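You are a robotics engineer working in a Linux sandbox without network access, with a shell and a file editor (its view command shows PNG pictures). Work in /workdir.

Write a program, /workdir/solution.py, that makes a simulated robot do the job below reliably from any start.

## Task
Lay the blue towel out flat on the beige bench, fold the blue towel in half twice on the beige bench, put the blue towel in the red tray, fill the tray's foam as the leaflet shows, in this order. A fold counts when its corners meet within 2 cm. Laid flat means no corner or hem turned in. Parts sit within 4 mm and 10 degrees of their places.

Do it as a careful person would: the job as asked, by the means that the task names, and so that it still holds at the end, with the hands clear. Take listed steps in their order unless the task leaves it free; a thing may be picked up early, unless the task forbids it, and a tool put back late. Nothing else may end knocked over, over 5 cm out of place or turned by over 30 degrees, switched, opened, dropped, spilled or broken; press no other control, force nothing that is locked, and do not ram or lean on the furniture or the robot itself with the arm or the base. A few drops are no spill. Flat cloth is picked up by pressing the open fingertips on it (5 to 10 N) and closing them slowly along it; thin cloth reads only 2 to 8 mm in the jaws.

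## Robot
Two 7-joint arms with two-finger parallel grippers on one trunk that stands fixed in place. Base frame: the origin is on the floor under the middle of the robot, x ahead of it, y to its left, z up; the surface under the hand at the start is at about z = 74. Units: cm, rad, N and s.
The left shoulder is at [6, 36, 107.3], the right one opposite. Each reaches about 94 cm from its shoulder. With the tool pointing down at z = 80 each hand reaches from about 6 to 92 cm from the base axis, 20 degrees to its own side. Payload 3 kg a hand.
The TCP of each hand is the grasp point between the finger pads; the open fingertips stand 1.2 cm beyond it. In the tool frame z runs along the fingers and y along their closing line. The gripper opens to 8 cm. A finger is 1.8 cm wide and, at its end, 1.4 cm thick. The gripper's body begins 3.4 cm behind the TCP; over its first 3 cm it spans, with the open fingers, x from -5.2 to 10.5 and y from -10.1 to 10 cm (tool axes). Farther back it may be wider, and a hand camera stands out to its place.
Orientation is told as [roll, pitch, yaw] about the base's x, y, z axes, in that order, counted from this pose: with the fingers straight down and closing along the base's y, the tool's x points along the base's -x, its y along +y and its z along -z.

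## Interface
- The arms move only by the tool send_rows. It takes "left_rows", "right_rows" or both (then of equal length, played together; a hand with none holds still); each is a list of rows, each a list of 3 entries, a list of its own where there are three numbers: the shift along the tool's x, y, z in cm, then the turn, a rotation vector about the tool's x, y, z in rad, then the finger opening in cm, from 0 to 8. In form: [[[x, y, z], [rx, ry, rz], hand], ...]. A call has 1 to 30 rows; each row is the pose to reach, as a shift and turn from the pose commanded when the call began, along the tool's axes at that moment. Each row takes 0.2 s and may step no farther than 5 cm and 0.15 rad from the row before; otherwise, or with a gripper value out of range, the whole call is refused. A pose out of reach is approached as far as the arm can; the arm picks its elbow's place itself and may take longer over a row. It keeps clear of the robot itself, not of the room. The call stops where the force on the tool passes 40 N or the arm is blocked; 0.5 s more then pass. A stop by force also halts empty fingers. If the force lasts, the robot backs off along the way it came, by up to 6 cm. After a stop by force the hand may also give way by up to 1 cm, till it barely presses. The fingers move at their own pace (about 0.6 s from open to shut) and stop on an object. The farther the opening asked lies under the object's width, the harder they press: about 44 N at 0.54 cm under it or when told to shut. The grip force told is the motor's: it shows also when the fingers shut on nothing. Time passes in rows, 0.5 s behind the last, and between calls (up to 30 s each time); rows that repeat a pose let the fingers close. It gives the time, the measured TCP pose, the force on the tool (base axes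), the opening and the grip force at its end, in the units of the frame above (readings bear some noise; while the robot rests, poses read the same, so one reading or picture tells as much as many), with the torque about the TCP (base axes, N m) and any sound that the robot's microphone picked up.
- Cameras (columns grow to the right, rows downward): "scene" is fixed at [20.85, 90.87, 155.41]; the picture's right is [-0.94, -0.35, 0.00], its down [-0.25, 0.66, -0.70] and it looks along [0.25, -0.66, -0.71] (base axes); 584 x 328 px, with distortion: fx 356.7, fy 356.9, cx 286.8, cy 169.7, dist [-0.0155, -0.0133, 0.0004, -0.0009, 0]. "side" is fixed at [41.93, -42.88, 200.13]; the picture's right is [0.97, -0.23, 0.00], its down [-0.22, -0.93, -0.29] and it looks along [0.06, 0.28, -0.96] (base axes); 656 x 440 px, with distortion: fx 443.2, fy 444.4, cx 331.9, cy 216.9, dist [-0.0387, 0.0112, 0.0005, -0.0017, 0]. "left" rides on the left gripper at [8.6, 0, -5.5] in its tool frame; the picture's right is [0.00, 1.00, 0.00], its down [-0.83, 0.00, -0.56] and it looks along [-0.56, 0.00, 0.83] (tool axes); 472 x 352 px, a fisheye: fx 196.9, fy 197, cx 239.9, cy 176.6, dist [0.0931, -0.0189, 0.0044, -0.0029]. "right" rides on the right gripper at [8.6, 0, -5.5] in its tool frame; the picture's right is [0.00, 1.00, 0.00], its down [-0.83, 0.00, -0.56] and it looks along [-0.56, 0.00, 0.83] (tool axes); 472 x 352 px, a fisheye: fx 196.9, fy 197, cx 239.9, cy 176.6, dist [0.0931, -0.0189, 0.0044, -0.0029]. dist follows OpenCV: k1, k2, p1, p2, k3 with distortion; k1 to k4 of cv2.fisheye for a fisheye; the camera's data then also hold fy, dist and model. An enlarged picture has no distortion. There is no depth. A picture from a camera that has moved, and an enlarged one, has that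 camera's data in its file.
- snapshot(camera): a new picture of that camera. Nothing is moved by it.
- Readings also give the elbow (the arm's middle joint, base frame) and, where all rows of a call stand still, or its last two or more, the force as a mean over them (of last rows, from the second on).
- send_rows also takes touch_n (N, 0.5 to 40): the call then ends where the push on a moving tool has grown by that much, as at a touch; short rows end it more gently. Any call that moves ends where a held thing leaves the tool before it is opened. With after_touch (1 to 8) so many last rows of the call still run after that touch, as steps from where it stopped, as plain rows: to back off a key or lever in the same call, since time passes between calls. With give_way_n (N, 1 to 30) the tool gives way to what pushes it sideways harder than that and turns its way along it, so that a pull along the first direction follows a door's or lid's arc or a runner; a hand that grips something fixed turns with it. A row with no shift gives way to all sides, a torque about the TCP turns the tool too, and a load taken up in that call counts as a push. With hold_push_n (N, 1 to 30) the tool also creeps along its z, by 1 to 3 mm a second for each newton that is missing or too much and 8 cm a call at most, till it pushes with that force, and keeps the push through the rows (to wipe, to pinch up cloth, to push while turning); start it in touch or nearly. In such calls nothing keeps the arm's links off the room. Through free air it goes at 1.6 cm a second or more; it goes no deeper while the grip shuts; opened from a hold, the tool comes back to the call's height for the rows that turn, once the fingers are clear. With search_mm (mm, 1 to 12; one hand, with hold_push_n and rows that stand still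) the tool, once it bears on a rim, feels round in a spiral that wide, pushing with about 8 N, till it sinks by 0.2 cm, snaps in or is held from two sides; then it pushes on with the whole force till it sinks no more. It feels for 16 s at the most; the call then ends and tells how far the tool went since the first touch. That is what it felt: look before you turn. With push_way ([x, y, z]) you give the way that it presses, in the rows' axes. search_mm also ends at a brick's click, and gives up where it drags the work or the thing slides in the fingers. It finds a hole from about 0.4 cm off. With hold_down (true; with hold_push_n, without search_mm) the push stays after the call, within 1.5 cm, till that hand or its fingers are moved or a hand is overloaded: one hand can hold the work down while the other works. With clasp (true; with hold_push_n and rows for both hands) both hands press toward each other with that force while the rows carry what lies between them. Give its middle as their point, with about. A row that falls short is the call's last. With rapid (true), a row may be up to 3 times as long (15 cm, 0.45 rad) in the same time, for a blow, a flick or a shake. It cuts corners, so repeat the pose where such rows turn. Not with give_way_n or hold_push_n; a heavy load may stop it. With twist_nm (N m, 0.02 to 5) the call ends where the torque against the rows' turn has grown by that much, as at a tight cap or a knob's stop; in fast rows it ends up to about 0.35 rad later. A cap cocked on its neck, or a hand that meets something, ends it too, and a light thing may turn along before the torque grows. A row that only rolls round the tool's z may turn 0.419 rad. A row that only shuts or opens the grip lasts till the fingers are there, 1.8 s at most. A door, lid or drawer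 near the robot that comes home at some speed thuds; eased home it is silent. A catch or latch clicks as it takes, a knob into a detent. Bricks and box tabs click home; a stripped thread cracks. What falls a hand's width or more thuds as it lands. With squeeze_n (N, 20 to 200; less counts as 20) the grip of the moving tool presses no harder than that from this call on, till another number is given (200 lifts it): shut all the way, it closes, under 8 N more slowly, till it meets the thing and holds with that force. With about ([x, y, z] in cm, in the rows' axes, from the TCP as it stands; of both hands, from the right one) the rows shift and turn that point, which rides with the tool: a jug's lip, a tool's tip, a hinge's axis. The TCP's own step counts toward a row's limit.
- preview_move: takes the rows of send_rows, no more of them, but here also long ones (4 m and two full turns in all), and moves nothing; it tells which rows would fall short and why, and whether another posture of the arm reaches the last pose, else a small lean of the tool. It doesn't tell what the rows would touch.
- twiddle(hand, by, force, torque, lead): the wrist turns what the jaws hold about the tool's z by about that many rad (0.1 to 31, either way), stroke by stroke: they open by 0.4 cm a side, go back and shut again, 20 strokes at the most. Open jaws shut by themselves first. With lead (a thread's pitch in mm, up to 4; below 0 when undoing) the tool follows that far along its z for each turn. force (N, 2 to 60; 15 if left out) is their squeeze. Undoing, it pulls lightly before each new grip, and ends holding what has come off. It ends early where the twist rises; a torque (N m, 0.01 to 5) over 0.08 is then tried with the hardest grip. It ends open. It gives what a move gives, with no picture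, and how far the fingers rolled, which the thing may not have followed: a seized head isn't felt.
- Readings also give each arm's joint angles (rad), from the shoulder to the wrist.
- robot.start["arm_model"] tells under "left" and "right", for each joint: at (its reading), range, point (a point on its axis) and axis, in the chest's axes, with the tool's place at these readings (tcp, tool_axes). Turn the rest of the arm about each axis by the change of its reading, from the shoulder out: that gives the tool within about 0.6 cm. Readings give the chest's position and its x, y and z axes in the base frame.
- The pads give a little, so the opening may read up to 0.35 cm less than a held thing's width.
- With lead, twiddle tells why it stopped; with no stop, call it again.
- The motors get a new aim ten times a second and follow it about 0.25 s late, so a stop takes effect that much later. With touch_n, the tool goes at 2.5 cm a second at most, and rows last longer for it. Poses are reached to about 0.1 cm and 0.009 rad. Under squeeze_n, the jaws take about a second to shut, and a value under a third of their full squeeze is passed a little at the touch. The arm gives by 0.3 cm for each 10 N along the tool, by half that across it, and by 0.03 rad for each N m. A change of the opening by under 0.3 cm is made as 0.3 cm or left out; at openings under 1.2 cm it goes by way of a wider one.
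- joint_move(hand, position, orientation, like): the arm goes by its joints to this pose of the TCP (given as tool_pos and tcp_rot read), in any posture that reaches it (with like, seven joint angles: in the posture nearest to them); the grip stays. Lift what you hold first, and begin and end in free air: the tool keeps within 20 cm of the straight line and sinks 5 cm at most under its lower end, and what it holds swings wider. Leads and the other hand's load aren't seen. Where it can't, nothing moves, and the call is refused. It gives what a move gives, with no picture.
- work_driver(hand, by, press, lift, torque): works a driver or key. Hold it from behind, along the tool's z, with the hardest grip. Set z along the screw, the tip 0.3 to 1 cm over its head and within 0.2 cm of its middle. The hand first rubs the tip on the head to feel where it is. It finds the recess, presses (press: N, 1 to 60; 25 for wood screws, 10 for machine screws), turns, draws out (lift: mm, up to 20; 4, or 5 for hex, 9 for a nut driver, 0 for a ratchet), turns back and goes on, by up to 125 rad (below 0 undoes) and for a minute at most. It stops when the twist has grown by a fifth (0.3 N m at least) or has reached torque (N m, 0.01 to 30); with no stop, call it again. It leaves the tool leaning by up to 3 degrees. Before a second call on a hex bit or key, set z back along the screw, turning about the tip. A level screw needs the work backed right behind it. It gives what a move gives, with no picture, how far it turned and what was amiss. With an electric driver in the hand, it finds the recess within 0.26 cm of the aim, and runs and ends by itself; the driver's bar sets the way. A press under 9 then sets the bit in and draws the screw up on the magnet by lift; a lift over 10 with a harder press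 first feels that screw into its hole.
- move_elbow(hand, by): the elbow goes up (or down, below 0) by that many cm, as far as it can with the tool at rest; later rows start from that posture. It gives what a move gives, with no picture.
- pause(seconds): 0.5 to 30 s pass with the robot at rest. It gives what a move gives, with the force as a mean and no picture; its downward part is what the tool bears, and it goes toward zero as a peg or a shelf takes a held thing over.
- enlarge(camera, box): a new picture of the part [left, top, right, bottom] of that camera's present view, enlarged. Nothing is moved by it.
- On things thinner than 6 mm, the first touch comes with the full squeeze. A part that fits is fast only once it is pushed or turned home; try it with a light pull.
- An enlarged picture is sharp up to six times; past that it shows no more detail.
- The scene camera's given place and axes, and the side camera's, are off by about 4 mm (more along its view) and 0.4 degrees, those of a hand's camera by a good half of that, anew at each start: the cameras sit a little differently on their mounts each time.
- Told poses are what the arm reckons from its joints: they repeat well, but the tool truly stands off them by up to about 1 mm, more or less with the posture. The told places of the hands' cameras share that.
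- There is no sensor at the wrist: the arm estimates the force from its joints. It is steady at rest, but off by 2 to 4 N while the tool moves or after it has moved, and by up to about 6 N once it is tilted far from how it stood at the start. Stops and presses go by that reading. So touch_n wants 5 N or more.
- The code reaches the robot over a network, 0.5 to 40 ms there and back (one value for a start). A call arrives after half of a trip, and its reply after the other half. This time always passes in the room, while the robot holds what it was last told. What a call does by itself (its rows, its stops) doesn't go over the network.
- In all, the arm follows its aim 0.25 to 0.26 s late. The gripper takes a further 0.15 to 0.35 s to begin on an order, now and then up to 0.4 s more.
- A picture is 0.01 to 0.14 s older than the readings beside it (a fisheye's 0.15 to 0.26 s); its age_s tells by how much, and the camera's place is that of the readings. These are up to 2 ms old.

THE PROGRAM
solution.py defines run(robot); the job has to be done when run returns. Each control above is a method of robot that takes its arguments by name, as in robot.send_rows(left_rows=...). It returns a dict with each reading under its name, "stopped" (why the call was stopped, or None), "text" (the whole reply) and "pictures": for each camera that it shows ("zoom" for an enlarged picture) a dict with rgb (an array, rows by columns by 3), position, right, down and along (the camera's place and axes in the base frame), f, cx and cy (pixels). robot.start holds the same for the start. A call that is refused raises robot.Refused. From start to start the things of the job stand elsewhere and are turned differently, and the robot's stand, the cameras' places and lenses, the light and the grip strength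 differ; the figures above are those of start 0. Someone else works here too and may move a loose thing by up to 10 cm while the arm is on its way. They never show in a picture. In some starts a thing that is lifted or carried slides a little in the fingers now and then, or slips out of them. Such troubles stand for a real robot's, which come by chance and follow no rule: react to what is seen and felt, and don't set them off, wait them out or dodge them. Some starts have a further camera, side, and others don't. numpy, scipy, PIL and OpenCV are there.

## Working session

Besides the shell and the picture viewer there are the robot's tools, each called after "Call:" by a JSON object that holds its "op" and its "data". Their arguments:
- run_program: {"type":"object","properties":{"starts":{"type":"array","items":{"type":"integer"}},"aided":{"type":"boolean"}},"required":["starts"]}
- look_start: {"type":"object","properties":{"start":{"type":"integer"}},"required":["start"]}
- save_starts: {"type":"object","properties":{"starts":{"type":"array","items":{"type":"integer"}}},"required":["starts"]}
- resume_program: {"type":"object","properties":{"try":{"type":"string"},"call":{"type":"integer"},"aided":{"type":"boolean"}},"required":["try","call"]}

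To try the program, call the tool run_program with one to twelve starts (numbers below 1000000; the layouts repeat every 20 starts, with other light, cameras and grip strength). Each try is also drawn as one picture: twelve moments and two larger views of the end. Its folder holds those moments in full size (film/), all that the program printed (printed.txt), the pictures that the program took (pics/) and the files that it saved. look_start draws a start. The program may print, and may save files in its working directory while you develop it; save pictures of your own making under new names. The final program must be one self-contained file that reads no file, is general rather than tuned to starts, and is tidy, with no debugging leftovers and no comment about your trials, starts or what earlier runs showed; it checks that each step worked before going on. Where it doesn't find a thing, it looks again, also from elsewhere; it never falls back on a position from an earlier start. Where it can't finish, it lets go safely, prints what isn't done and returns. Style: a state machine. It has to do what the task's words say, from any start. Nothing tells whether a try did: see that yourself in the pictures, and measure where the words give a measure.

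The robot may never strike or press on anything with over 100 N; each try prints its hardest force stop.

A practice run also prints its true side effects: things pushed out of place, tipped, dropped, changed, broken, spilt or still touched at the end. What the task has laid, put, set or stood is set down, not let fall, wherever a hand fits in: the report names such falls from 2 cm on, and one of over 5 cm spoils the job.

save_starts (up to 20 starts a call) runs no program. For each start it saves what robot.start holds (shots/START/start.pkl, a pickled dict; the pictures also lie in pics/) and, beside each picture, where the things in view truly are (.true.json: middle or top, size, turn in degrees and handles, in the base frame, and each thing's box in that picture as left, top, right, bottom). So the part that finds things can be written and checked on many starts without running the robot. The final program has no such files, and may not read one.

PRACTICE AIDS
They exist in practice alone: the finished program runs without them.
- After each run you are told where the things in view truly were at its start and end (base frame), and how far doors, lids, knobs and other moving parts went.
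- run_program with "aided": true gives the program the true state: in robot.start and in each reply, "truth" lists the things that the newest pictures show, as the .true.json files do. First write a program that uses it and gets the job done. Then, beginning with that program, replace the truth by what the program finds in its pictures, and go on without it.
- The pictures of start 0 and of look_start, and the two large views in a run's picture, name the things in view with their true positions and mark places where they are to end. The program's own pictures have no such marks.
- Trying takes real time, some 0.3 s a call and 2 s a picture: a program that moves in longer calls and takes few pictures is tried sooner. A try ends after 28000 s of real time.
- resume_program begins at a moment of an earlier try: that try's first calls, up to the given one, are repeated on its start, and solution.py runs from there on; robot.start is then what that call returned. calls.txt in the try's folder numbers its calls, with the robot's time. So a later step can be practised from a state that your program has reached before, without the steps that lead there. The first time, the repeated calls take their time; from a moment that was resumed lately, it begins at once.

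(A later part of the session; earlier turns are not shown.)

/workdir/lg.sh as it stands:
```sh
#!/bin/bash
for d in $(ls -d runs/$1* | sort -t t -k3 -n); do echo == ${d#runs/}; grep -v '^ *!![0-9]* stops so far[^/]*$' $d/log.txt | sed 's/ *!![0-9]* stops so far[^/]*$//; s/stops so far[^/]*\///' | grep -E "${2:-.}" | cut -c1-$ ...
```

```bash
cd /workdir; ./lg.sh 061_start1[67][345] . 170
```

```text
== 061_start164
>> survey @0 t0
>> clear @8 t8
take l bit 1.6 [68.7 24.3 77.2 -1.7  0.  -0. ] 1.6 set 0.05 5.36
take l gre 0.6 [65.1 15.6 78.  -1.7  0.  -0. ] 0.0 set 0.00 4.79
>> make_room @38 t66
>> assess @53 t92
[look0] #56 t97/191 (27.8 23.8 0.1) (33.8 15.9 1.3) (29.1 11.3 1.9) (17.9 33.0 0.1) 0.3 top 5.5 
   neat False [18.55 18.98] area 336 fill 0.953 gap 3.5 groove 22.2 20.3 c [24.18 10.04] -0.18
>> spread @56 t97
  hem 3.8 [array([19.3, 18.4,  1.1, -2. ,  0. , -0. ]), array([28.8,  0.9,  1.1,  1.4, -0. ,  0. ])]
  press [(0.29, 7), (0.28, 4)] lifted [0.27, 0.19]
  span 28.0 [1 4 0 4 4 7]
>> assess @72 t134
[look0] #75 t139/364 (25.8 30.1 0.7) (27.2 -3.4 0.1) (-2.6 -4.9 -4.4) (-1.9 27.9 -5.5) 0.85 top 0.8 
   neat False [28.17 32.51] area 916 fill 1.000 gap 0.7 groove 0.0 0.0 c [12.95  0.65] 0.03
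>> draw_out @75 t139
  press [(0.21, 5), (0.2, 3)] drawn [array([-4.4,  0.5,  5.9]), array([-5. ,  0.1,  5.1])] -14.5
>> assess @79 t149
[look0] #82 t154/408 (35.0 29.2 0.4) (35.5 -4.3 0.1) (1.5 -5.2 0.1) (1.4 28.6 0.1) 1.0 top 0.4 
   neat True [33.68 33.22] area 1123 fill 1.004 gap 0.3 groove 0.0 0.0 c [18.15  0.1 ] 0.01
>> fold_once @82 t154
  place [ 9.2 10.8  2.   1.9]
  press [(0.27, 8), (0.31, 7)] lifted [0.3, 0.3]
  span 31.4 [1 2 3 8]
not -2.0707963267948966 left hand would fall short: row 6, 7 (row 6: the arm would meet the other arm; short by 1.1 cm and 0.07 rad; another posture of the arm reaches th
right hand would fall short: row 6, 7 (row 6: the arm would meet the other arm; short by 0.8 cm and 0.052 rad; another posture of the arm rea
[look1] #101 t194/591 (-3.2 23.9 -0.4) (26.5 7.7 0.1) (26.8 7.4 0.3) (-2.9 23.4 0.0) 0.52 top 1.3 meet 0.6
   neat True [34.06 16.83] area 574 fill 1.002 gap 0.5 groove 0.0 0.0 c [15.55 10.65] -0.49
>> fold_twice @101 t194
  jut 2.14 edge -0.94
  press [(0.23, 7), (0.19, 10)] lifted [0.19, 0.27]
[lifted] #110 t207/651 (1.2 21.6 4.2) (26.0 7.7 0.1) (25.8 7.4 0.2) (0.8 21.2 4.8) 0.45 top 4.8 meet 0.6
  corner [-0.83 -0.13]
[arc] #112 t212/685 (18.8 12.5 9.7) (26.0 7.7 0.1) (25.8 7.4 0.2) (18.5 12.0 10.3) 0.27 top 10.3 meet 0.5
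   seen [26.01  7.13]
[down] #115 t215/710 (23.1 9.6 2.2) (26.0 7.7 0.1) (25.8 7.4 0.2) (23.0 9.1 2.7) 0.26 top 3.3 MEET 3.5
[look2] #119 t223/740 (26.8 8.0 0.9) (26.0 7.7 0.1) (25.8 7.4 0.3) (27.1 7.6 0.6) 0.26 top 2.0 MEET 1.3
   neat True [16.76 16.96] area 285 fill 1.004 gap 0.8 groove 0.0 0.0 c [23.27  6.39] -0.51
>> stow @119 t223
[look2] #133 t245/788 (26.8 8.0 0.9) (26.0 7.7 0.1) (25.8 7.4 0.3) (27.1 7.6 0.6) 0.26 top 2.0 MEET 1.3
   neat True [16.72 16.92] area 284 fill 1.004 gap 0.8 groove 0.0 0.0 c [23.3   6.44] -0.51
  press [(0.25, 7), (0.3, 6)] lifted [0.34, 0.65]
[lifted] #143 t260/866 (26.3 6.7 1.1) (26.8 7.1 0.1) (27.0 6.7 0.3) (28.0 6.8 0.7) 0.21 top 4.7 MEET 1.6
  span 15.6 [ 1  3  6 16]
[hung] #151 t270/945 (30.0 -15.4 4.2) (27.8 -14.5 2.2) (28.0 -14.8 2.0) (30.0 -14.2 2.0) 0.06 top 19.3 MEET 2.4
[down] #154 t276/997 (25.8 -16.7 1.3) (26.5 -14.5 0.5) (27.2 -15.0 0.7) (28.3 -14.7 1.1) 0.25 top 3.1 MEET 3.2
[look2] #158 t285/1031 (25.3 -16.7 1.2) (26.1 -14.5 0.5) (26.8 -15.0 0.7) (27.8 -14.8 1.1) 0.28 top 2.5 MEET 3.1
   neat False [17.23 18.02] area 306 fill 0.985 gap 1.5 groove 1.9 0.0 c [ 19.27 -19.34] -0.04
>> dock @158 t285
gauge [66.71 -0.52  0.01  0.06  0.09 -0.27  0.    0.    0.  ] 0.018
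>> fill @189 t334
take l oil 1.3 [51.  31.7 78.3 -0.1  0.1  0.7] 0.8 in [ 0.    0.06 -0.11] 3.12 seat [-0.01 -0.02]
>> fill @200 t359
take l gre 0.8 [64.3 53.7 77.4 -0.   0.   0. ] -0.8 in [ 0.01 -0.   -0.04] 4.79 seat [-0.14 -0.  ]
>> fill @212 t382
take l bit 1.4 [69.3 44.7 77.4 -0.   0.   0. ] -1.6   !!219 stopped in row 5 (left hand): the held thing left the tool
Setback in 'fill': a move was cut short
>> dock @223 t398
gauge [66.7  -0.52  0.01  0.01  0.06  0.03  0.   -0.   -0.  ] 0.021
>> fill @245 t427
take l bit 1.6 [68.7 40.7 77.4 -0.2  0.   0. ] -1.6 in [ 0.05 -0.    0.02] 2.17 seat [-0.02  0.03]
>> fill @256 t449
take l thr 0.5 [57.  46.2 77.8  0.1 -0.   0. ] -1.0 in [-0.05  0.05  0.02] 2.2 seat [-0.04  0.01]
>> fill @268 t473
take l air 1.1 [62.7 37.2 77.5 -1.  -0.3 -0.1] -3.4 in [ 0.02 -0.08  1.74] 2.05   search [-0.06  0.15 -0.04] [-1.61  1.79  7.52] 2.05 seat [ 0.03 -0.01]
>> fill @281 t500
take l ear 0.3 [69.7 30.  77.4 -0.3  0.   0. ] 0.0 in [ 0.02 -0.   -0.06] 2.58 seat [-0.01 -0.06]
>> tidy @293 t521
The job is done.
[end] #305 t546/1607 (33.1 -20.8 1.2) (33.8 -18.8 0.5) (34.5 -19.2 0.7) (35.6 -19.0 1.1) 0.27 top 2.5 MEET 3.1
END tray [0.4 0.6] 0.0 oil 0.10/-0.10/0 gre 0.10/-0.10/0 bit 0.07/-0.10/0 thr 0.03/-0.10/0 air 0.10/-0.10/0 ear 0.00/-0.10/0
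== 061_start165
>> survey @0 t0
>> clear @8 t8
take l oil 1.3 [50.9 11.9 79.4 -2.1  0.  -0. ] 0.3 set 0.00 3.09
take l thr 2.2 [56.2 15.7 77.8 -0.2  0.   0. ] -0.3 set 0.06 2.23
take l air 1.8 [34.2 12.  77.2 -0.6  0.2  0.2] -0.3 set -0.02 2.03
>> make_room @50 t77
>> assess @65 t104
[look0] #68 t109/210 (28.2 21.8 0.1) (32.4 12.8 0.6) (24.9 8.0 0.1) (18.2 31.5 0.1) 0.32 top 6.2 
   neat False [19.61 18.11] area 348 fill 0.980 gap 3.6 groove 17.3 15.4 c [22.41  7.34] -0.26
>> spread @68 t109
  hem 3.6 [array([19.5, 16.7,  1.1, -2.3,  0. , -0. ]), array([24.9, -2.2,  1.1,  1.3, -0. ,  0. ])]
  press [(0.28, 10), (0.3, 7)]  !!73 stopped in row 4 (left hand): the held thing left the tool
 lifted [0.25, 0.27]
  span 27.0 [ 3  1  1  5 16]
>> assess @85 t144
[look0] #88 t149/372 (25.0 28.3 0.8) (25.2 -5.1 0.1) (-2.0 -4.5 -6.5) (-0.9 27.8 -6.4) 0.82 top 0.8 
   neat False [26.39 32.53] area 858 fill 1.000 gap 0.5 groove 0.0 0.0 c [12.05 -0.4 ] -0.01
>> draw_out @88 t149
  press [(0.19, 6), (0.19, 8)] drawn [array([-2.3, -0.4,  6.6]), array([-3.4,  0.4,  6.6])] -14.5
>> assess @92 t159
[look0] #95 t164/416 (34.6 28.7 0.6) (35.2 -4.5 0.1) (1.5 -4.8 0.1) (1.2 28.3 0.2) 1.0 top 0.6 
   neat True [33.21 32.77] area 1087 fill 0.999 gap 0.5 groove 0.0 0.0 c [17.73 -0.1 ] 0.01
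>> fold_once @95 t164
  place [4.1 2.2 9.6 2.5]
  press [(0.27, 9), (0.27, 10)] lifted [0.27, 0.27]
  span 31.0 [3 1 2 3]
[look1] #114 t206/612 (-2.8 16.4 -0.3) (29.0 4.9 0.1) (28.8 4.8 0.2) (-2.4 16.2 0.2) 0.52 top 1.4 meet 0.4
   neat True [33.3  16.59] area 551 fill 0.997 gap 0.5 groove 0.0 0.0 c [15.77  6.1 ] -0.34
>> fold_twice @114 t206
  jut 1.74 edge -0.70
  press [(0.28, 9), (0.25, 7)] lifted [0.25, 0.28]
[lifted] #124 t220/674 (1.8 14.8 4.7) (28.8 4.8 0.1) (27.5 4.3 0.1) (1.9 15.6 5.6) 0.45 top 5.6 meet 1.4
  corner [-0.61 -1.11]
[arc] #126 t224/702 (19.8 8.4 10.1) (28.8 4.8 0.1) (27.5 4.3 0.1) (20.0 9.2 11.0) 0.27 top 11.0 meet 1.4
   seen [28.07  3.86]
[down] #129 t228/729 (24.8 5.4 2.9) (28.8 4.8 0.1) (27.6 4.3 0.2) (25.2 6.1 3.8) 0.26 top 3.8 MEET 4.0
[look2] #133 t236/758 (27.1 4.9 0.8) (28.8 4.8 0.1) (27.6 4.3 0.2) (27.9 3.9 0.6) 0.27 top 2.1 MEET 1.7
   neat True [16.4  16.97] area 278 fill 1.001 gap 0.3 groove 0.5 0.0 c [23.38  2.74] -0.37
>> stow @133 t236
[look2] #147 t259/809 (27.1 4.9 0.8) (28.8 4.8 0.1) (27.6 4.3 0.2) (27.9 3.9 0.6) 0.27 top 2.1 MEET 1.7
   neat True [16.36 16.94] area 277 fill 1.000 gap 0.4 groove 0.6 0.0 c [23.5   2.71] -0.38
  press [(0.28, 7), (0.3, 10)] lifted [0.28, 0.42]
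[lifted] #156 t272/876 (25.8 3.6 0.8) (29.5 4.3 0.1) (28.6 3.8 0.2) (28.8 3.2 0.7) 0.21 top 5.1 MEET 3.9
  span 15.2 [ 0  2  3 11]
[hung] #164 t284/960 (30.1 -25.1 5.8) (27.3 -23.2 0.9) (28.3 -24.6 2.1) (30.9 -23.2 2.2) 0.07 top 19.8 MEET 3.6
[down] #167 t290/1009 (24.6 -26.4 0.9) (26.1 -22.1 0.5) (27.5 -25.5 1.0) (27.8 -24.0 2.2) 0.24 top 3.6 MEET 4.6
[look2] #171 t300/1048 (24.1 -26.2 1.0) (25.5 -22.2 0.5) (26.9 -25.6 1.0) (27.2 -24.0 2.2) 0.27 top 3.4 MEET 4.2
   neat False [17.01 17.18] area 288 fill 0.987 gap 1.0 groove 2.7 1.5 c [ 19.  -29.3] -0.08
>> dock @171 t300
gauge [51.53 -9.5   0.02 -0.17 -0.05 -0.13 -0.   -0.   -0.01] 0.020
>> fill @203 t349
take l oil 1.3 [48.9 51.  78.3  0.4 -0.3  0.6] 0.8 in [ 0.14 -0.14  1.61] 3.11   search [-0.   -0.07 -0.19] [-1.85  1.4   5.37] 3.11 seat [0.03 0.08]
>> fill @216 t381
take l gre 0.8 [56.5 39.6 77.4  0.  -0.   0. ] -0.8 in [ 0.01 -0.   -0.07] 4.79 seat [-0.02 -0.09]
>> fill @228 t403
take l bit 2.1 [41.1 40.7 77.4  0.9 -0.   0. ] -1.5 in [-0.04 -0.05 -0.1 ] 2.18 seat [-0.07 -0.2 ]
>> fill @240 t427
take l thr 0.5 [52.9 22.5 77.8 -0.4  0.   0. ] -1.0 in [ 0.09 -0.03 -0.05] 2.23 seat [-0.04  0.05]
>> fill @252 t449
take l air 1.1 [41.  22.7 77.5 -2.9 -0.1  0.3] -3.4 in [-0.08  0.08 -0.09] 2.03 seat [ 0.04 -0.02]
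>> fill @264 t474
take l ear 0.3 [44.5 31.5 77.4 -0.9  0.   0. ] 0.0 in [ 0.    0.03 -0.12] 2.58 seat [-0.    0.03]
>> tidy @276 t496
The job is done.
[end] #288 t520/1560 (32.0 -20.3 1.0) (33.5 -16.3 0.5) (34.8 -19.6 1.0) (35.1 -18.0 2.2) 0.26 top 3.3 MEET 4.2
END tray [0.6 0.4] -1.0 oil 0.14/-0.10/0 gre 0.04/-0.10/0 bit 0.13/-0.10/1 thr 0.03/-0.10/0 air 0.07/-0.10/0 ear 0.16/-0.10/0
== 061_start173
>> survey @0 t0
>> clear @8 t9
>> make_room @15 t15
>> assess @30 t41
[look0] #33 t46/92 (29.2 17.4 0.1) (35.0 11.9 1.6) (29.6 4.5 1.1) (16.8 24.1 0.1) 0.31 top 5.8 
   neat False [19.23 17.36] area 336 fill 1.006 gap 3.6 groove 17.4 15.7 c [23.57  2.72] -0.24
>> spread @33 t46
  hem 3.6 [array([17. , 10.3,  1.1, -1.8,  0. , -0. ]), array([28.7, -6.1,  1.1,  1.5, -0. ,  0. ])]
  press [(0.24, 5), (0.29, 8)] lifted [0.23, 0.2]
  span 28.0 [ 2  1  0  1  6 16]
>> assess @49 t76
[look0] #52 t81/243 (25.5 30.5 0.5) (27.1 -2.7 0.1) (-2.4 -4.5 -4.8) (-0.8 27.5 -5.7) 0.85 top 0.6 
   neat False [27.66 32.49] area 896 fill 0.997 gap 1.0 groove 0.0 0.0 c [12.82  0.81] 0.05
>> draw_out @52 t81
  press [(0.21, 5), (0.22, 6)] drawn [array([-1.9,  0.4,  5.2]), array([0.1, 0.6, 1.6])] -14.5
>> assess @56 t91
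[look0] #59 t96/281 (35.5 28.6 0.2) (27.5 -3.6 0.1) (-3.1 -0.1 0.4) (2.5 32.2 0.1) 0.94 top 1.5 
   neat False [32.09 31.75] area 1026 fill 1.007 gap 1.8 groove 0.0 0.0 c [15.84  2.27] -0.15
>> draw_out @59 t96
  press [(0.24, 3), (0.2, 5)] drawn [array([-0.9, -1.7,  3.2]), array([-5.3, -0.8,  3.7])] -14.5
>> assess @63 t106
[look0] #66 t111/315 (36.0 29.0 0.1) (35.0 -3.9 0.1) (2.1 -4.0 0.2) (2.8 29.7 0.1) 0.99 top 0.7 
   neat True [32.96 32.74] area 1080 fill 1.001 gap 0.7 groove 0.0 0.0 c [18.83  0.84] -0.01
>> fold_once @66 t111
  place [6.9 3.1 2.  1.7]
  press [(0.29, 6), (0.3, 7)] lifted [0.29, 0.23]
  span 31.0 [1 1 1 4]
[look1] #84 t152/491 (-2.7 19.7 -0.5) (28.5 7.1 0.1) (28.5 6.6 0.2) (-2.4 19.7 -0.2) 0.52 top 1.3 meet 0.5
   neat True [33.5  16.65] area 558 fill 1.001 gap 0.8 groove 0.0 0.0 c [15.9   8.33] -0.39
>> fold_twice @84 t152
  jut 1.62 edge -0.56
  press [(0.25, 5), (0.24, 5)] lifted [0.2, 0.26]
[lifted] #93 t165/550 (1.8 17.9 4.7) (28.2 7.3 0.1) (27.3 6.8 0.3) (1.9 18.6 5.6) 0.44 top 5.6 meet 1.0
  corner [-0.59  0.25]
[arc] #95 t170/583 (19.8 10.6 10.2) (28.2 7.3 0.1) (27.4 6.8 0.3) (20.1 11.2 11.1) 0.25 top 11.1 meet 0.9
   seen [27.86  6.77]
[down] #98 t173/609 (24.8 8.7 2.9) (28.2 7.3 0.1) (27.5 6.8 0.4) (25.1 9.3 3.8) 0.24 top 3.8 MEET 3.8
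[look2] #102 t180/636 (29.3 7.8 0.4) (28.2 7.3 0.1) (27.5 6.8 0.3) (30.5 6.5 0.8) 0.27 top 2.2 MEET 2.9
   neat True [17.12 16.76] area 285 fill 0.994 gap 0.7 groove 1.3 0.0 c [24.86  4.61] -0.36
>> stow @102 t180
[look2] #116 t203/683 (29.3 7.8 0.4) (28.2 7.3 0.1) (27.5 6.8 0.3) (30.5 6.5 0.8) 0.27 top 2.2 MEET 2.9
   neat True [17.19 16.83] area 288 fill 0.994 gap 0.7 groove 1.2 0.0 c [24.92  4.57] -0.36
  press [(0.28, 4), (0.29, 11)] lifted [0.36, 0.39]
[lifted] #125 t218/745 (29.5 5.7 0.8) (29.8 6.6 0.1) (29.5 6.1 0.1) (31.5 5.4 0.8) 0.22 top 4.8 MEET 2.2
  span 14.1 [0 7]
[hung] #131 t226/807 (31.5 -15.7 4.5) (27.8 -14.3 2.2) (29.0 -15.0 2.1) (31.0 -13.8 3.3) 0.07 top 19.7 MEET 4.0
[down] #134 t232/869 (26.2 -16.7 0.9) (27.6 -14.1 0.5) (27.8 -15.3 0.6) (28.0 -15.0 1.5) 0.24 top 3.3 MEET 3.0
[look2] #138 t242/905 (26.1 -16.6 1.0) (27.5 -14.0 0.5) (27.8 -15.1 0.6) (27.8 -14.8 1.5) 0.26 top 2.9 MEET 3.0
   neat True [17.03 17.34] area 292 fill 0.987 gap 1.3 groove 0.7 0.0 c [ 19.87 -19.48] -0.04
>> dock @138 t242
gauge [56.89 -9.63 -0.01  0.09  0.14  0.44  0.    0.    0.  ] 0.023
>> fill @169 t292
take l oil 1.3 [42.1 31.9 78.3 -1.6  0.7 -0. ] 0.8 in [ 0.16 -0.09  1.58] 3.08   search [ 0.12  0.15 -0.19] [0.5  0.38 5.68] 3.08 seat [-0.09 -0.08]
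>> fill @181 t320
take l gre 0.8 [50.3 22.5 77.4 -0.4  0.   0. ] -0.8 in [-0.    0.01 -0.19] 4.75 seat [-0.01 -0.07]
>> fill @193 t340
take l bit 2.1 [49.5 34.4 77.4 -1.2  0.   0. ] -1.6 in [-0.03 -0.05 -0.21] 2.16 seat [-0.05 -0.02]
>> fill @205 t360
take l thr 0.5 [61.7 21.6 77.8 -0.2  0.   0. ] -1.1 in [-0.02  0.02 -0.18] 2.2 seat [-0.12  0.03]
>> fill @217 t383
take l air 1.1 [41.5 38.8 77.5 -1.8 -0.3  0.1] -3.4 in [-0.05  0.    1.37] 2.03   search [-0.14  0.3  -0.25] [ 0.22 -0.03  5.98] 2.03 seat [-0.03  0.13]
>> fill @230 t412
take l ear 0.3 [62.1 33.5 77.4  0.4 -0.   0. ] -0.0 in [ 0.01  0.04 -0.26] 2.55 seat [ 0.01 -0.05]
>> tidy @243 t438
The job is done.
[end] #256 t463/1440 (33.3 -20.1 1.0) (34.8 -17.6 0.5) (35.0 -18.7 0.6) (35.0 -18.3 1.6) 0.27 top 2.8 MEET 2.9
END tray [0.  0.6] -1.0 oil 0.25/-0.10/0 gre 0.23/-0.10/0 bit 0.06/-0.10/0 thr 0.20/-0.10/0 air 0.04/-0.10/0 ear 0.13/-0.10/1
```

```bash
cd /workdir; ./lg.sh 061_start17[18] . 170 | grep -v '^>> fill'
```

```text
== 061_start171
>> survey @0 t0
>> clear @8 t9
take l thr 3.0 [33.5  8.7 77.8 -0.8  0.   0. ] -0.3 set -0.03 2.23
>> make_room @24 t32
>> assess @39 t58
[look0] #42 t63/119 (27.1 18.3 0.1) (31.0 12.1 1.5) (21.8 6.7 0.1) (15.8 29.5 0.1) 0.31 top 5.7 
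   neat False [19.27 17.13] area 341 fill 1.033 gap 2.0 groove 14.0 12.7 c [20.96  6.07] -0.22
>> spread @42 t63
  hem 3.3 [array([17.5, 15.2,  1.1, -2.2,  0. , -0. ]), array([21.6, -3.2,  1.1,  1.2, -0. ,  0. ])]
  press [(0.27, 6), (0.26, 6)] lifted [0.25, 0.23]
  span 28.0 [ 4  2  2  2  5 13]
>> assess @58 t93
[look0] #61 t98/271 (23.5 31.7 0.3) (26.2 -1.4 0.1) (-1.7 -4.0 -6.1) (-1.0 28.5 -7.9) 0.81 top 0.5 
   neat False [26.15 32.83] area 858 fill 0.999 gap 1.2 groove 0.0 0.0 c [12.15  1.73] 0.07
>> draw_out @61 t98
  press [(0.18, 4), (0.21, 7)] drawn [array([-2.7, -0.3,  3.4]), array([-3.5, -0.4,  5.4])] -14.5
>> assess @65 t108
[look0] #68 t113/309 (34.6 29.1 0.3) (35.0 -3.9 0.1) (1.1 -4.5 0.1) (1.2 28.9 0.5) 1.0 top 0.5 
   neat True [33.34 33.18] area 1106 fill 1.000 gap 0.5 groove 0.0 0.0 c [17.98  0.09] 0.00
>> fold_once @68 t113
  place [4.8 2.  7.  2.1]
  press [(0.29, 6), (0.33, 1)]  !!72 stopped in row 1 (right hand):  limit at 40 N
  !!73 stopped in row 2 (right hand):  limit at 40 N
 lifted [0.3, 0.23]
  span 31.4 [3 3 3 8]
[look1] #88 t157/490 (-2.5 20.6 -0.1) (28.8 8.0 0.1) (29.0 7.8 0.2) (-2.2 20.2 0.5) 0.52 top 1.1 meet 0.5
   neat True [33.74 16.66] area 562 fill 0.999 gap 0.4 groove 0.0 0.0 c [16.43  9.37] -0.37
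>> fold_twice @88 t157
  jut 1.49 edge -0.57
  press [(0.21, 6), (0.21, 8)] lifted [0.18, 0.28]
[lifted] #98 t171/557 (2.2 18.9 4.5) (28.0 7.9 0.1) (27.0 7.2 0.1) (2.3 19.7 5.6) 0.44 top 5.6 meet 1.2
  corner [-1.26 -0.68]
[arc] #100 t176/588 (20.3 12.0 10.0) (28.1 7.9 0.1) (27.0 7.2 0.1) (20.8 12.7 11.0) 0.27 top 11.0 meet 1.3
   seen [27.9   7.37]
[down] #103 t179/611 (24.8 9.3 2.7) (28.1 7.9 0.1) (27.0 7.2 0.4) (25.1 10.1 3.8) 0.26 top 3.8 MEET 3.7
[look2] #107 t187/637 (27.0 8.5 0.9) (28.1 7.9 0.1) (27.1 7.2 0.1) (28.0 7.3 0.5) 0.26 top 2.5 MEET 1.6
   neat True [16.54 17.01] area 282 fill 1.003 gap 0.4 groove 2.7 0.4 c [23.61  5.76] -0.38
>> stow @107 t187
[look2] #121 t208/684 (27.0 8.5 0.9) (28.1 7.9 0.1) (27.1 7.2 0.1) (28.0 7.3 0.5) 0.26 top 2.5 MEET 1.6
   neat True [16.55 17.02] area 283 fill 1.003 gap 0.4 groove 2.7 0.5 c [23.36  5.99] -0.39
  press [(0.23, 6), (0.28, 8)] lifted [0.28, 0.57]
[lifted] #131 t222/753 (27.3 7.6 0.9) (29.3 7.7 0.1) (28.8 6.9 0.1) (29.1 6.9 0.4) 0.21 top 4.9 MEET 2.0
  span 14.8 [-2  0  5]
[hung] #138 t231/829 (30.9 -18.6 4.5) (27.6 -18.7 0.8) (28.1 -20.2 2.2) (31.2 -17.9 2.7) 0.07 top 19.3 MEET 3.9
[down] #141 t237/885 (26.8 -18.9 2.7) (25.6 -18.8 0.6) (26.0 -20.1 0.5) (28.1 -18.1 3.4) 0.23 top 3.4 MEET 2.9
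[look2] #145 t247/921 (26.3 -18.9 2.6) (25.5 -18.7 0.6) (25.8 -20.0 0.5) (27.9 -18.0 3.5) 0.25 top 3.5 MEET 2.9
   neat True [16.81 17.18] area 288 fill 0.997 gap 1.1 groove 0.7 0.1 c [ 20.07 -23.59] 0.03
>> dock @145 t247
gauge [51.77 -9.46  0.02 -0.35 -0.07  0.33 -0.    0.   -0.01] 0.023
take l oil 1.3 [34.3 21.7 78.3 -1.7  0.7 -0.1] 0.8 in [-0.05  0.06 -0.12] 3.1 seat [-0.08  0.15]
take l gre 0.8 [57.9 27.9 77.4  0.3 -0.   0. ] -0.8 in [ 0.17 -0.04  0.11] 4.74 seat [0.02 0.18]
take l bit 1.9 [34.3 37.3 77.5  0.5 -0.1  0.3] 0.0 in [-0.08 -0.06  1.68] 5.36   search [ 0.13  0.01 -0.13] [-0.12 -0.31  4.05] 5.36 seat [-0.08  0.12]
take l thr 0.5 [55.2 18.1 77.8 -0.4  0.   0. ] -1.0 in [ 0.01 -0.01 -0.17] 2.21 seat [0.03 0.1 ]
take l air 1.1 [44.9 21.1 77.5 -3.4  0.1  0.3] -3.4 in [ 0.04 -0.02  1.74] 2.0   search [-0.16  0.   -0.04] [-0.52  0.47  4.91] 2.0 seat [ 0.04 -0.03]
take l ear 0.3 [43.4 28.4 77.4 -0.4  0.   0. ] 0.0 in [-0.03 -0.   -0.31] 2.55 seat [0.02 0.05]
>> tidy @252 t445
The job is done.
[end] #265 t470/1464 (34.0 -18.4 2.6) (32.9 -18.5 0.7) (34.2 -19.6 0.5) (35.6 -17.5 3.3) 0.26 top 3.3 MEET 2.9
END tray [0.4 0.6] 0.0 oil 0.10/-0.10/0 gre 0.20/-0.10/0 bit 0.20/-0.10/0 thr 0.17/-0.10/0 air 0.10/-0.10/0 ear 0.10/-0.10/0
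== 061_start178
>> survey @0 t0
>> clear @8 t7
take l oil 1.0 [31.9 32.5 78.3  1.3 -0.7  0.2] 0.8 set -0.02 3.1
take l thr 1.8 [41.4 29.6 77.6  0.4 -0.1  0.3] 0.0 set -0.04 2.2
take l ear 1.9 [47.3 24.6 77.  -0.8  0.   0. ] -1.6 Setback in 'clear': the earplug case is not in the fingers
>> clear @43 t63
take l ear 1.1 [54.3 24.8 77.   0.8 -0.   0. ] -1.6 set -0.08 2.56
>> make_room @63 t94
>> assess @78 t121
[look0] #81 t126/247 (32.0 21.2 0.1) (39.6 18.0 0.1) (39.0 9.3 1.0) (18.5 20.3 0.1) 0.31 top 5.6 
   neat False [20.17 16.79] area 340 fill 1.004 gap 4.1 groove 18.2 13.5 c [29.5   3.61] 0.32
>> spread @81 t126
  hem 1.3 [array([38.2,  9.7,  1.1, -0.5,  0. ,  0. ]), array([20.2,  7.7,  1.3,  0.5,  0.1, -0.2])]
  press [(0.64, 18), (0.29, 4)] lifted [0.2, 0.31]
  span 22.5 [-1  7]
>> assess @93 t155
[look0] #96 t161/410 (-2.7 27.5 -14.1) (17.8 26.2 0.5) (23.6 3.8 0.1) (-0.8 -1.1 -6.8) 0.55 top 1.8 
   neat False [22.17 25.95] area 569 fill 0.989 gap 2.5 groove 6.5 6.0 c [9.43 1.95] 0.13
>> spread @96 t161
  hem 3.6 [array([ 1.3, 13.8,  1.4, -1.6,  0.5,  0. ]), array([  1.3, -11.8,   1.1,   1.6,  -0. ,  -0. ])]
  !!100 stopped in row 5 (right hand):  limit at 40 N
  !!101 stopped in row 1 (right hand):  limit at 40 N
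  !!102 stopped in row 1 (right hand):  limit at 40 N
  !!103 stopped in row 1 (right hand):  limit at 40 N
  press [(0.21, 4), (0.37, 0)]  !!104 stopped in row 1 (right hand):  limit at 40 N
  !!105 stopped in row 2 (right hand):  limit at 40 N
  !!106 stopped in row 1 (right hand):  limit at 40 N
  !!107 stopped in row 1 (right hand):  limit at 40 N
 lifted [0.0, 0.0]
Setback in 'spread': a hand missed the towel
>> make_room @113 t184
>> assess @117 t191
[look0] #120 t196/511 (-2.6 27.7 -14.3) (17.6 26.1 0.3) (23.0 3.4 0.1) (-0.4 -1.5 -7.0) 0.55 top 1.7 
   neat False [21.57 26.16] area 563 fill 0.998 gap 2.6 groove 6.2 5.7 c [9.5  1.95] 0.11
>> shake_out @120 t196
  tip right [21.5 -7.   1.1  2.5 -0.  -0. ]
  press [(0.26, 7)] lifted [0.22]
>> assess @131 t222
[look0] #134 t228/648 (24.8 31.7 0.1) (25.0 16.8 0.1) (5.1 -5.6 0.5) (22.3 17.6 1.1) 0.34 top 4.4 
   neat False [10.72 29.84] area 357 fill 1.115 gap 4.1 groove 8.2 6.5 c [15.84  1.98] -0.41
>> spread @134 t228
>> shake_out @134 t228
  tip right [  7.2 -14.8   1.1   1.3  -0.    0. ]
  !!139 stopped in row 5 (right hand):  limit at 40 N
  !!140 stopped in row 1 (right hand):  limit at 40 N
  press [(0.13, 3)]  !!142 stopped in row 1 (right hand):  limit at 40 N
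  !!143 stopped in row 5 (right hand):  limit at 40 N
  !!144 stopped in row 3 (right hand):  limit at 40 N
 lifted [0.27]
>> assess @149 t257
[look0] #152 t262/819 (25.4 25.7 0.1) (22.5 22.6 1.8) (4.8 -5.1 1.0) (20.4 22.0 2.2) 0.29 top 4.2 meet 4.2
   neat False [22.22 10.52] area 304 fill 1.300 gap 4.4 groove 4.9 3.4 c [15.19  3.74] 0.49
>> spread @152 t262
  hem 3.5 [array([27.2,  7. ,  1.1, -2.7,  0. , -0. ]), array([  5.4, -14.8,   1.1,   1.1,  -0. ,   0. ])]
  !!156 stopped in row 5 (right hand):  limit at 40 N
  press [(0.28, 4), (0.14, 6)]  !!158 stopped in row 3 (right hand):  limit at 40 N
  !!159 stopped in row 2 (right hand):  limit at 40 N
  !!160 stopped in row 1 (right hand):  limit at 40 N
 lifted [0.29, 0.32]
  span 30.0 [-2 -1  1  1  2  2  0  2]
>> assess @173 t297
[look0] #176 t303/1041 (-1.3 34.0 -0.1) (13.2 10.8 0.1) (-2.2 1.7 -11.5) (7.6 22.9 0.2) 0.37 top 2.8 
   neat False [14.57 21.95] area 344 fill 1.077 gap 4.6 groove 1.0 0.0 c [4.26 4.61] 0.56
>> spread @176 t303
  hem 3.2 [array([ 0. , 18.8,  1.4, -0.8,  0.4,  0.3]), array([15.2, -0.5,  1.1,  2. , -0. , -0. ])]
  press [(0.04, 6), (0.41, 10)]  !!181 stopped in row 4 (right hand): the held thing left the tool
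 lifted [0.2, 0.23]
  span 26.0 [-1  0  1 10]
>> assess @191 t332
[look0] #194 t339/1218 (-1.4 27.2 -6.4) (-4.2 -4.5 -6.5) (24.8 -6.7 0.1) (25.1 25.4 1.8) 0.81 top 1.8 
   neat False [26.64 32.74] area 871 fill 0.998 gap 0.9 groove 0.0 0.0 c [12.16 -2.02] -0.05
>> draw_out @194 t339
  !!196 stopped in row 1 (right hand):  limit at 40 N
Setback in 'draw_out': a move was cut short
>> make_room @200 t350
>> assess @204 t358
[look0] #207 t363/1266 (-1.4 27.2 -6.4) (-4.2 -4.5 -6.5) (24.6 -6.9 0.1) (25.1 25.4 1.8) 0.81 top 1.8 
   neat False [26.63 32.76] area 872 fill 1.000 gap 0.9 groove 0.0 0.0 c [12.17 -1.89] -0.04
>> draw_out @207 t363
  press [(0.21, 7), (0.23, 6)] drawn [array([-1.3, -0.2,  4.8]), array([-3.5, -2.7,  7.5])] -14.5
>> assess @211 t373
[look0] #214 t378/1313 (1.0 28.4 0.1) (1.7 -4.3 1.9) (34.9 -4.5 0.1) (34.1 27.9 1.6) 1.0 top 1.9 
   neat True [33.61 33.2 ] area 1114 fill 0.998 gap 0.6 groove 0.0 0.0 c [18.06 -0.15] -0.01
>> fold_once @214 t378
  place [1.  2.5 1.2 2.9]
  press [(0.27, 11), (0.35, 2)]  !!218 stopped in row 1 (right hand):  limit at 40 N
 lifted [0.25, 0.23]
  span 31.5 [ 0 -2 -2  4]
[look1] #233 t421/1491 (29.5 -5.0 0.3) (-2.3 4.9 -0.2) (-2.6 4.7 -0.1) (29.0 -4.2 1.8) 0.52 top 1.8 meet 0.9
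   neat True [33.8 16.7] area 564 fill 1.000 gap 0.7 groove 0.0 0.0 c [16.03 -4.54] -0.31
>> fold_twice @233 t421
  jut 1.83 edge -0.59
  press [(0.26, 9), (0.23, 5)] lifted [0.18, 0.25]
[lifted] #242 t434/1539 (29.3 -4.9 0.4) (2.0 3.5 4.5) (1.9 3.3 4.6) (28.3 -4.3 1.7) 0.45 top 5.4 meet 1.2
  corner [-0.36  0.2 ]
[arc] #244 t439/1572 (29.3 -4.9 0.3) (20.6 -2.1 10.1) (20.6 -2.4 10.2) (28.3 -4.4 1.7) 0.27 top 10.9 meet 1.1
   seen [29.31 -5.09]
[down] #247 t442/1599 (29.3 -4.9 0.4) (26.0 -3.7 2.7) (26.0 -3.9 2.8) (28.5 -4.2 1.8) 0.26 top 3.5 MEET 3.5
[look2] #251 t450/1625 (29.3 -4.9 0.3) (28.5 -3.7 2.3) (29.5 -4.5 1.9) (28.8 -4.5 1.7) 0.26 top 2.3 MEET 1.4
   neat True [16.72 16.8 ] area 282 fill 1.005 gap 0.4 groove 2.7 0.0 c [24.13 -6.99] -0.29
>> stow @251 t450
  press [(0.28, 7), (0.28, 8)] lifted [0.4, 0.41]
[lifted] #261 t463/1683 (30.0 -5.4 0.1) (28.9 -4.7 2.0) (30.8 -5.1 1.5) (29.9 -5.2 1.4) 0.2 top 5.1 MEET 1.8
  span 14.6 [ 0  1 10]
[hung] #268 t472/1749 (36.0 -27.6 2.1) (39.6 -25.7 6.0) (39.0 -25.1 3.3) (37.3 -27.3 3.0) 0.06 top 19.6 MEET 4.1
[down] #271 t478/1795 (34.0 -27.5 0.5) (31.6 -26.8 2.8) (34.1 -26.0 2.0) (33.1 -27.2 2.5) 0.23 top 4.0 MEET 2.6
[look2] #275 t488/1826 (34.0 -27.4 0.5) (31.4 -26.6 2.8) (33.8 -25.8 2.0) (32.8 -27.1 2.5) 0.26 top 2.9 MEET 2.7
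   neat True [16.56 17.43] area 286 fill 0.989 gap 0.9 groove 1.4 0.3 c [ 26.36 -30.78] -0.09
>> dock @275 t488
  !!303 left hand: row 9 (row 9: the arm would meet the other arm; short by 0.8 cm and 0.14 rad)
Setback in 'dock': a move was cut short
>> dock @307 t536
  !!308 left hand: row 1 (row 1: the arm would meet the other arm; short by 2.0 cm and 0.0 rad)
Setback in 'dock': a move was cut short
>> dock @312 t541
  !!313 left hand: row 1 (row 1: the arm would meet the other arm; short by 2.0 cm and 0.0 rad)
Setback in 'dock': a move was cut short
>> dock @317 t546
  !!318 left hand: row 1 (row 1: the arm would meet the other arm; short by 2.0 cm and 0.0 rad)
Setback in 'dock': a move was cut short
>> dock @322 t550
  !!323 left hand: row 1 (row 1: the arm would meet the other arm; short by 2.0 cm and 0.0 rad)
Setback in 'dock': a move was cut short
>> dock @327 t555
  !!328 left hand: row 1 (row 1: the arm would meet the other arm; short by 2.0 cm and 0.0 rad)
Setback in 'dock': a move was cut short
>> dock @332 t559
  !!333 left hand: row 1 (row 1: the arm would meet the other arm; short by 2.0 cm and 0.0 rad)
Setback in 'dock': a move was cut short
>> dock @337 t564
  !!338 left hand: row 1 (row 1: the arm would meet the other arm; short by 2.0 cm and 0.0 rad)
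Setback in 'dock': a move was cut short
>> dock @342 t568
  !!343 left hand: row 1 (row 1: the arm would meet the other arm; short by 2.0 cm and 0.0 rad)
Setback in 'dock': a move was cut short
>> dock @347 t573
  !!348 left hand: row 1 (row 1: the arm would meet the other arm; short by 2.0 cm and 0.0 rad)
Setback in 'dock': a move was cut short
Giving up on 'dock'.
>> tidy @352 t577
  !!353 left hand: row 1 (row 1: the arm would meet the other arm; short by 2.0 cm and 0.0 rad)
Setback in 'tidy': a move was cut short
>> tidy @357 t582
  !!358 left hand: row 1 (row 1: the arm would meet the other arm; short by 2.0 cm and 0.0 rad)
Setback in 'tidy': a move was cut short
>> tidy @362 t586
  !!363 left hand: row 1 (row 1: the arm would meet the other arm; short by 2.0 cm and 0.0 rad)
Setback in 'tidy': a move was cut short
Giving up on 'tidy'.
Not done: fill the foam; put the tray back
[end] #367 t591/2012 (34.3 -9.7 0.5) (31.8 -8.9 2.8) (34.0 -8.1 2.0) (33.1 -9.4 2.5) 0.26 top 2.9 MEET 2.7
END tray [-0.1  9.5] 0.0 oil 80.00/-0.50/0 gre 43.31/-0.50/0 bit 59.28/-0.50/-65 thr 50.92/-0.50/0 air 75.07/-0.50/0 ear 50.48/-0.50/1
```

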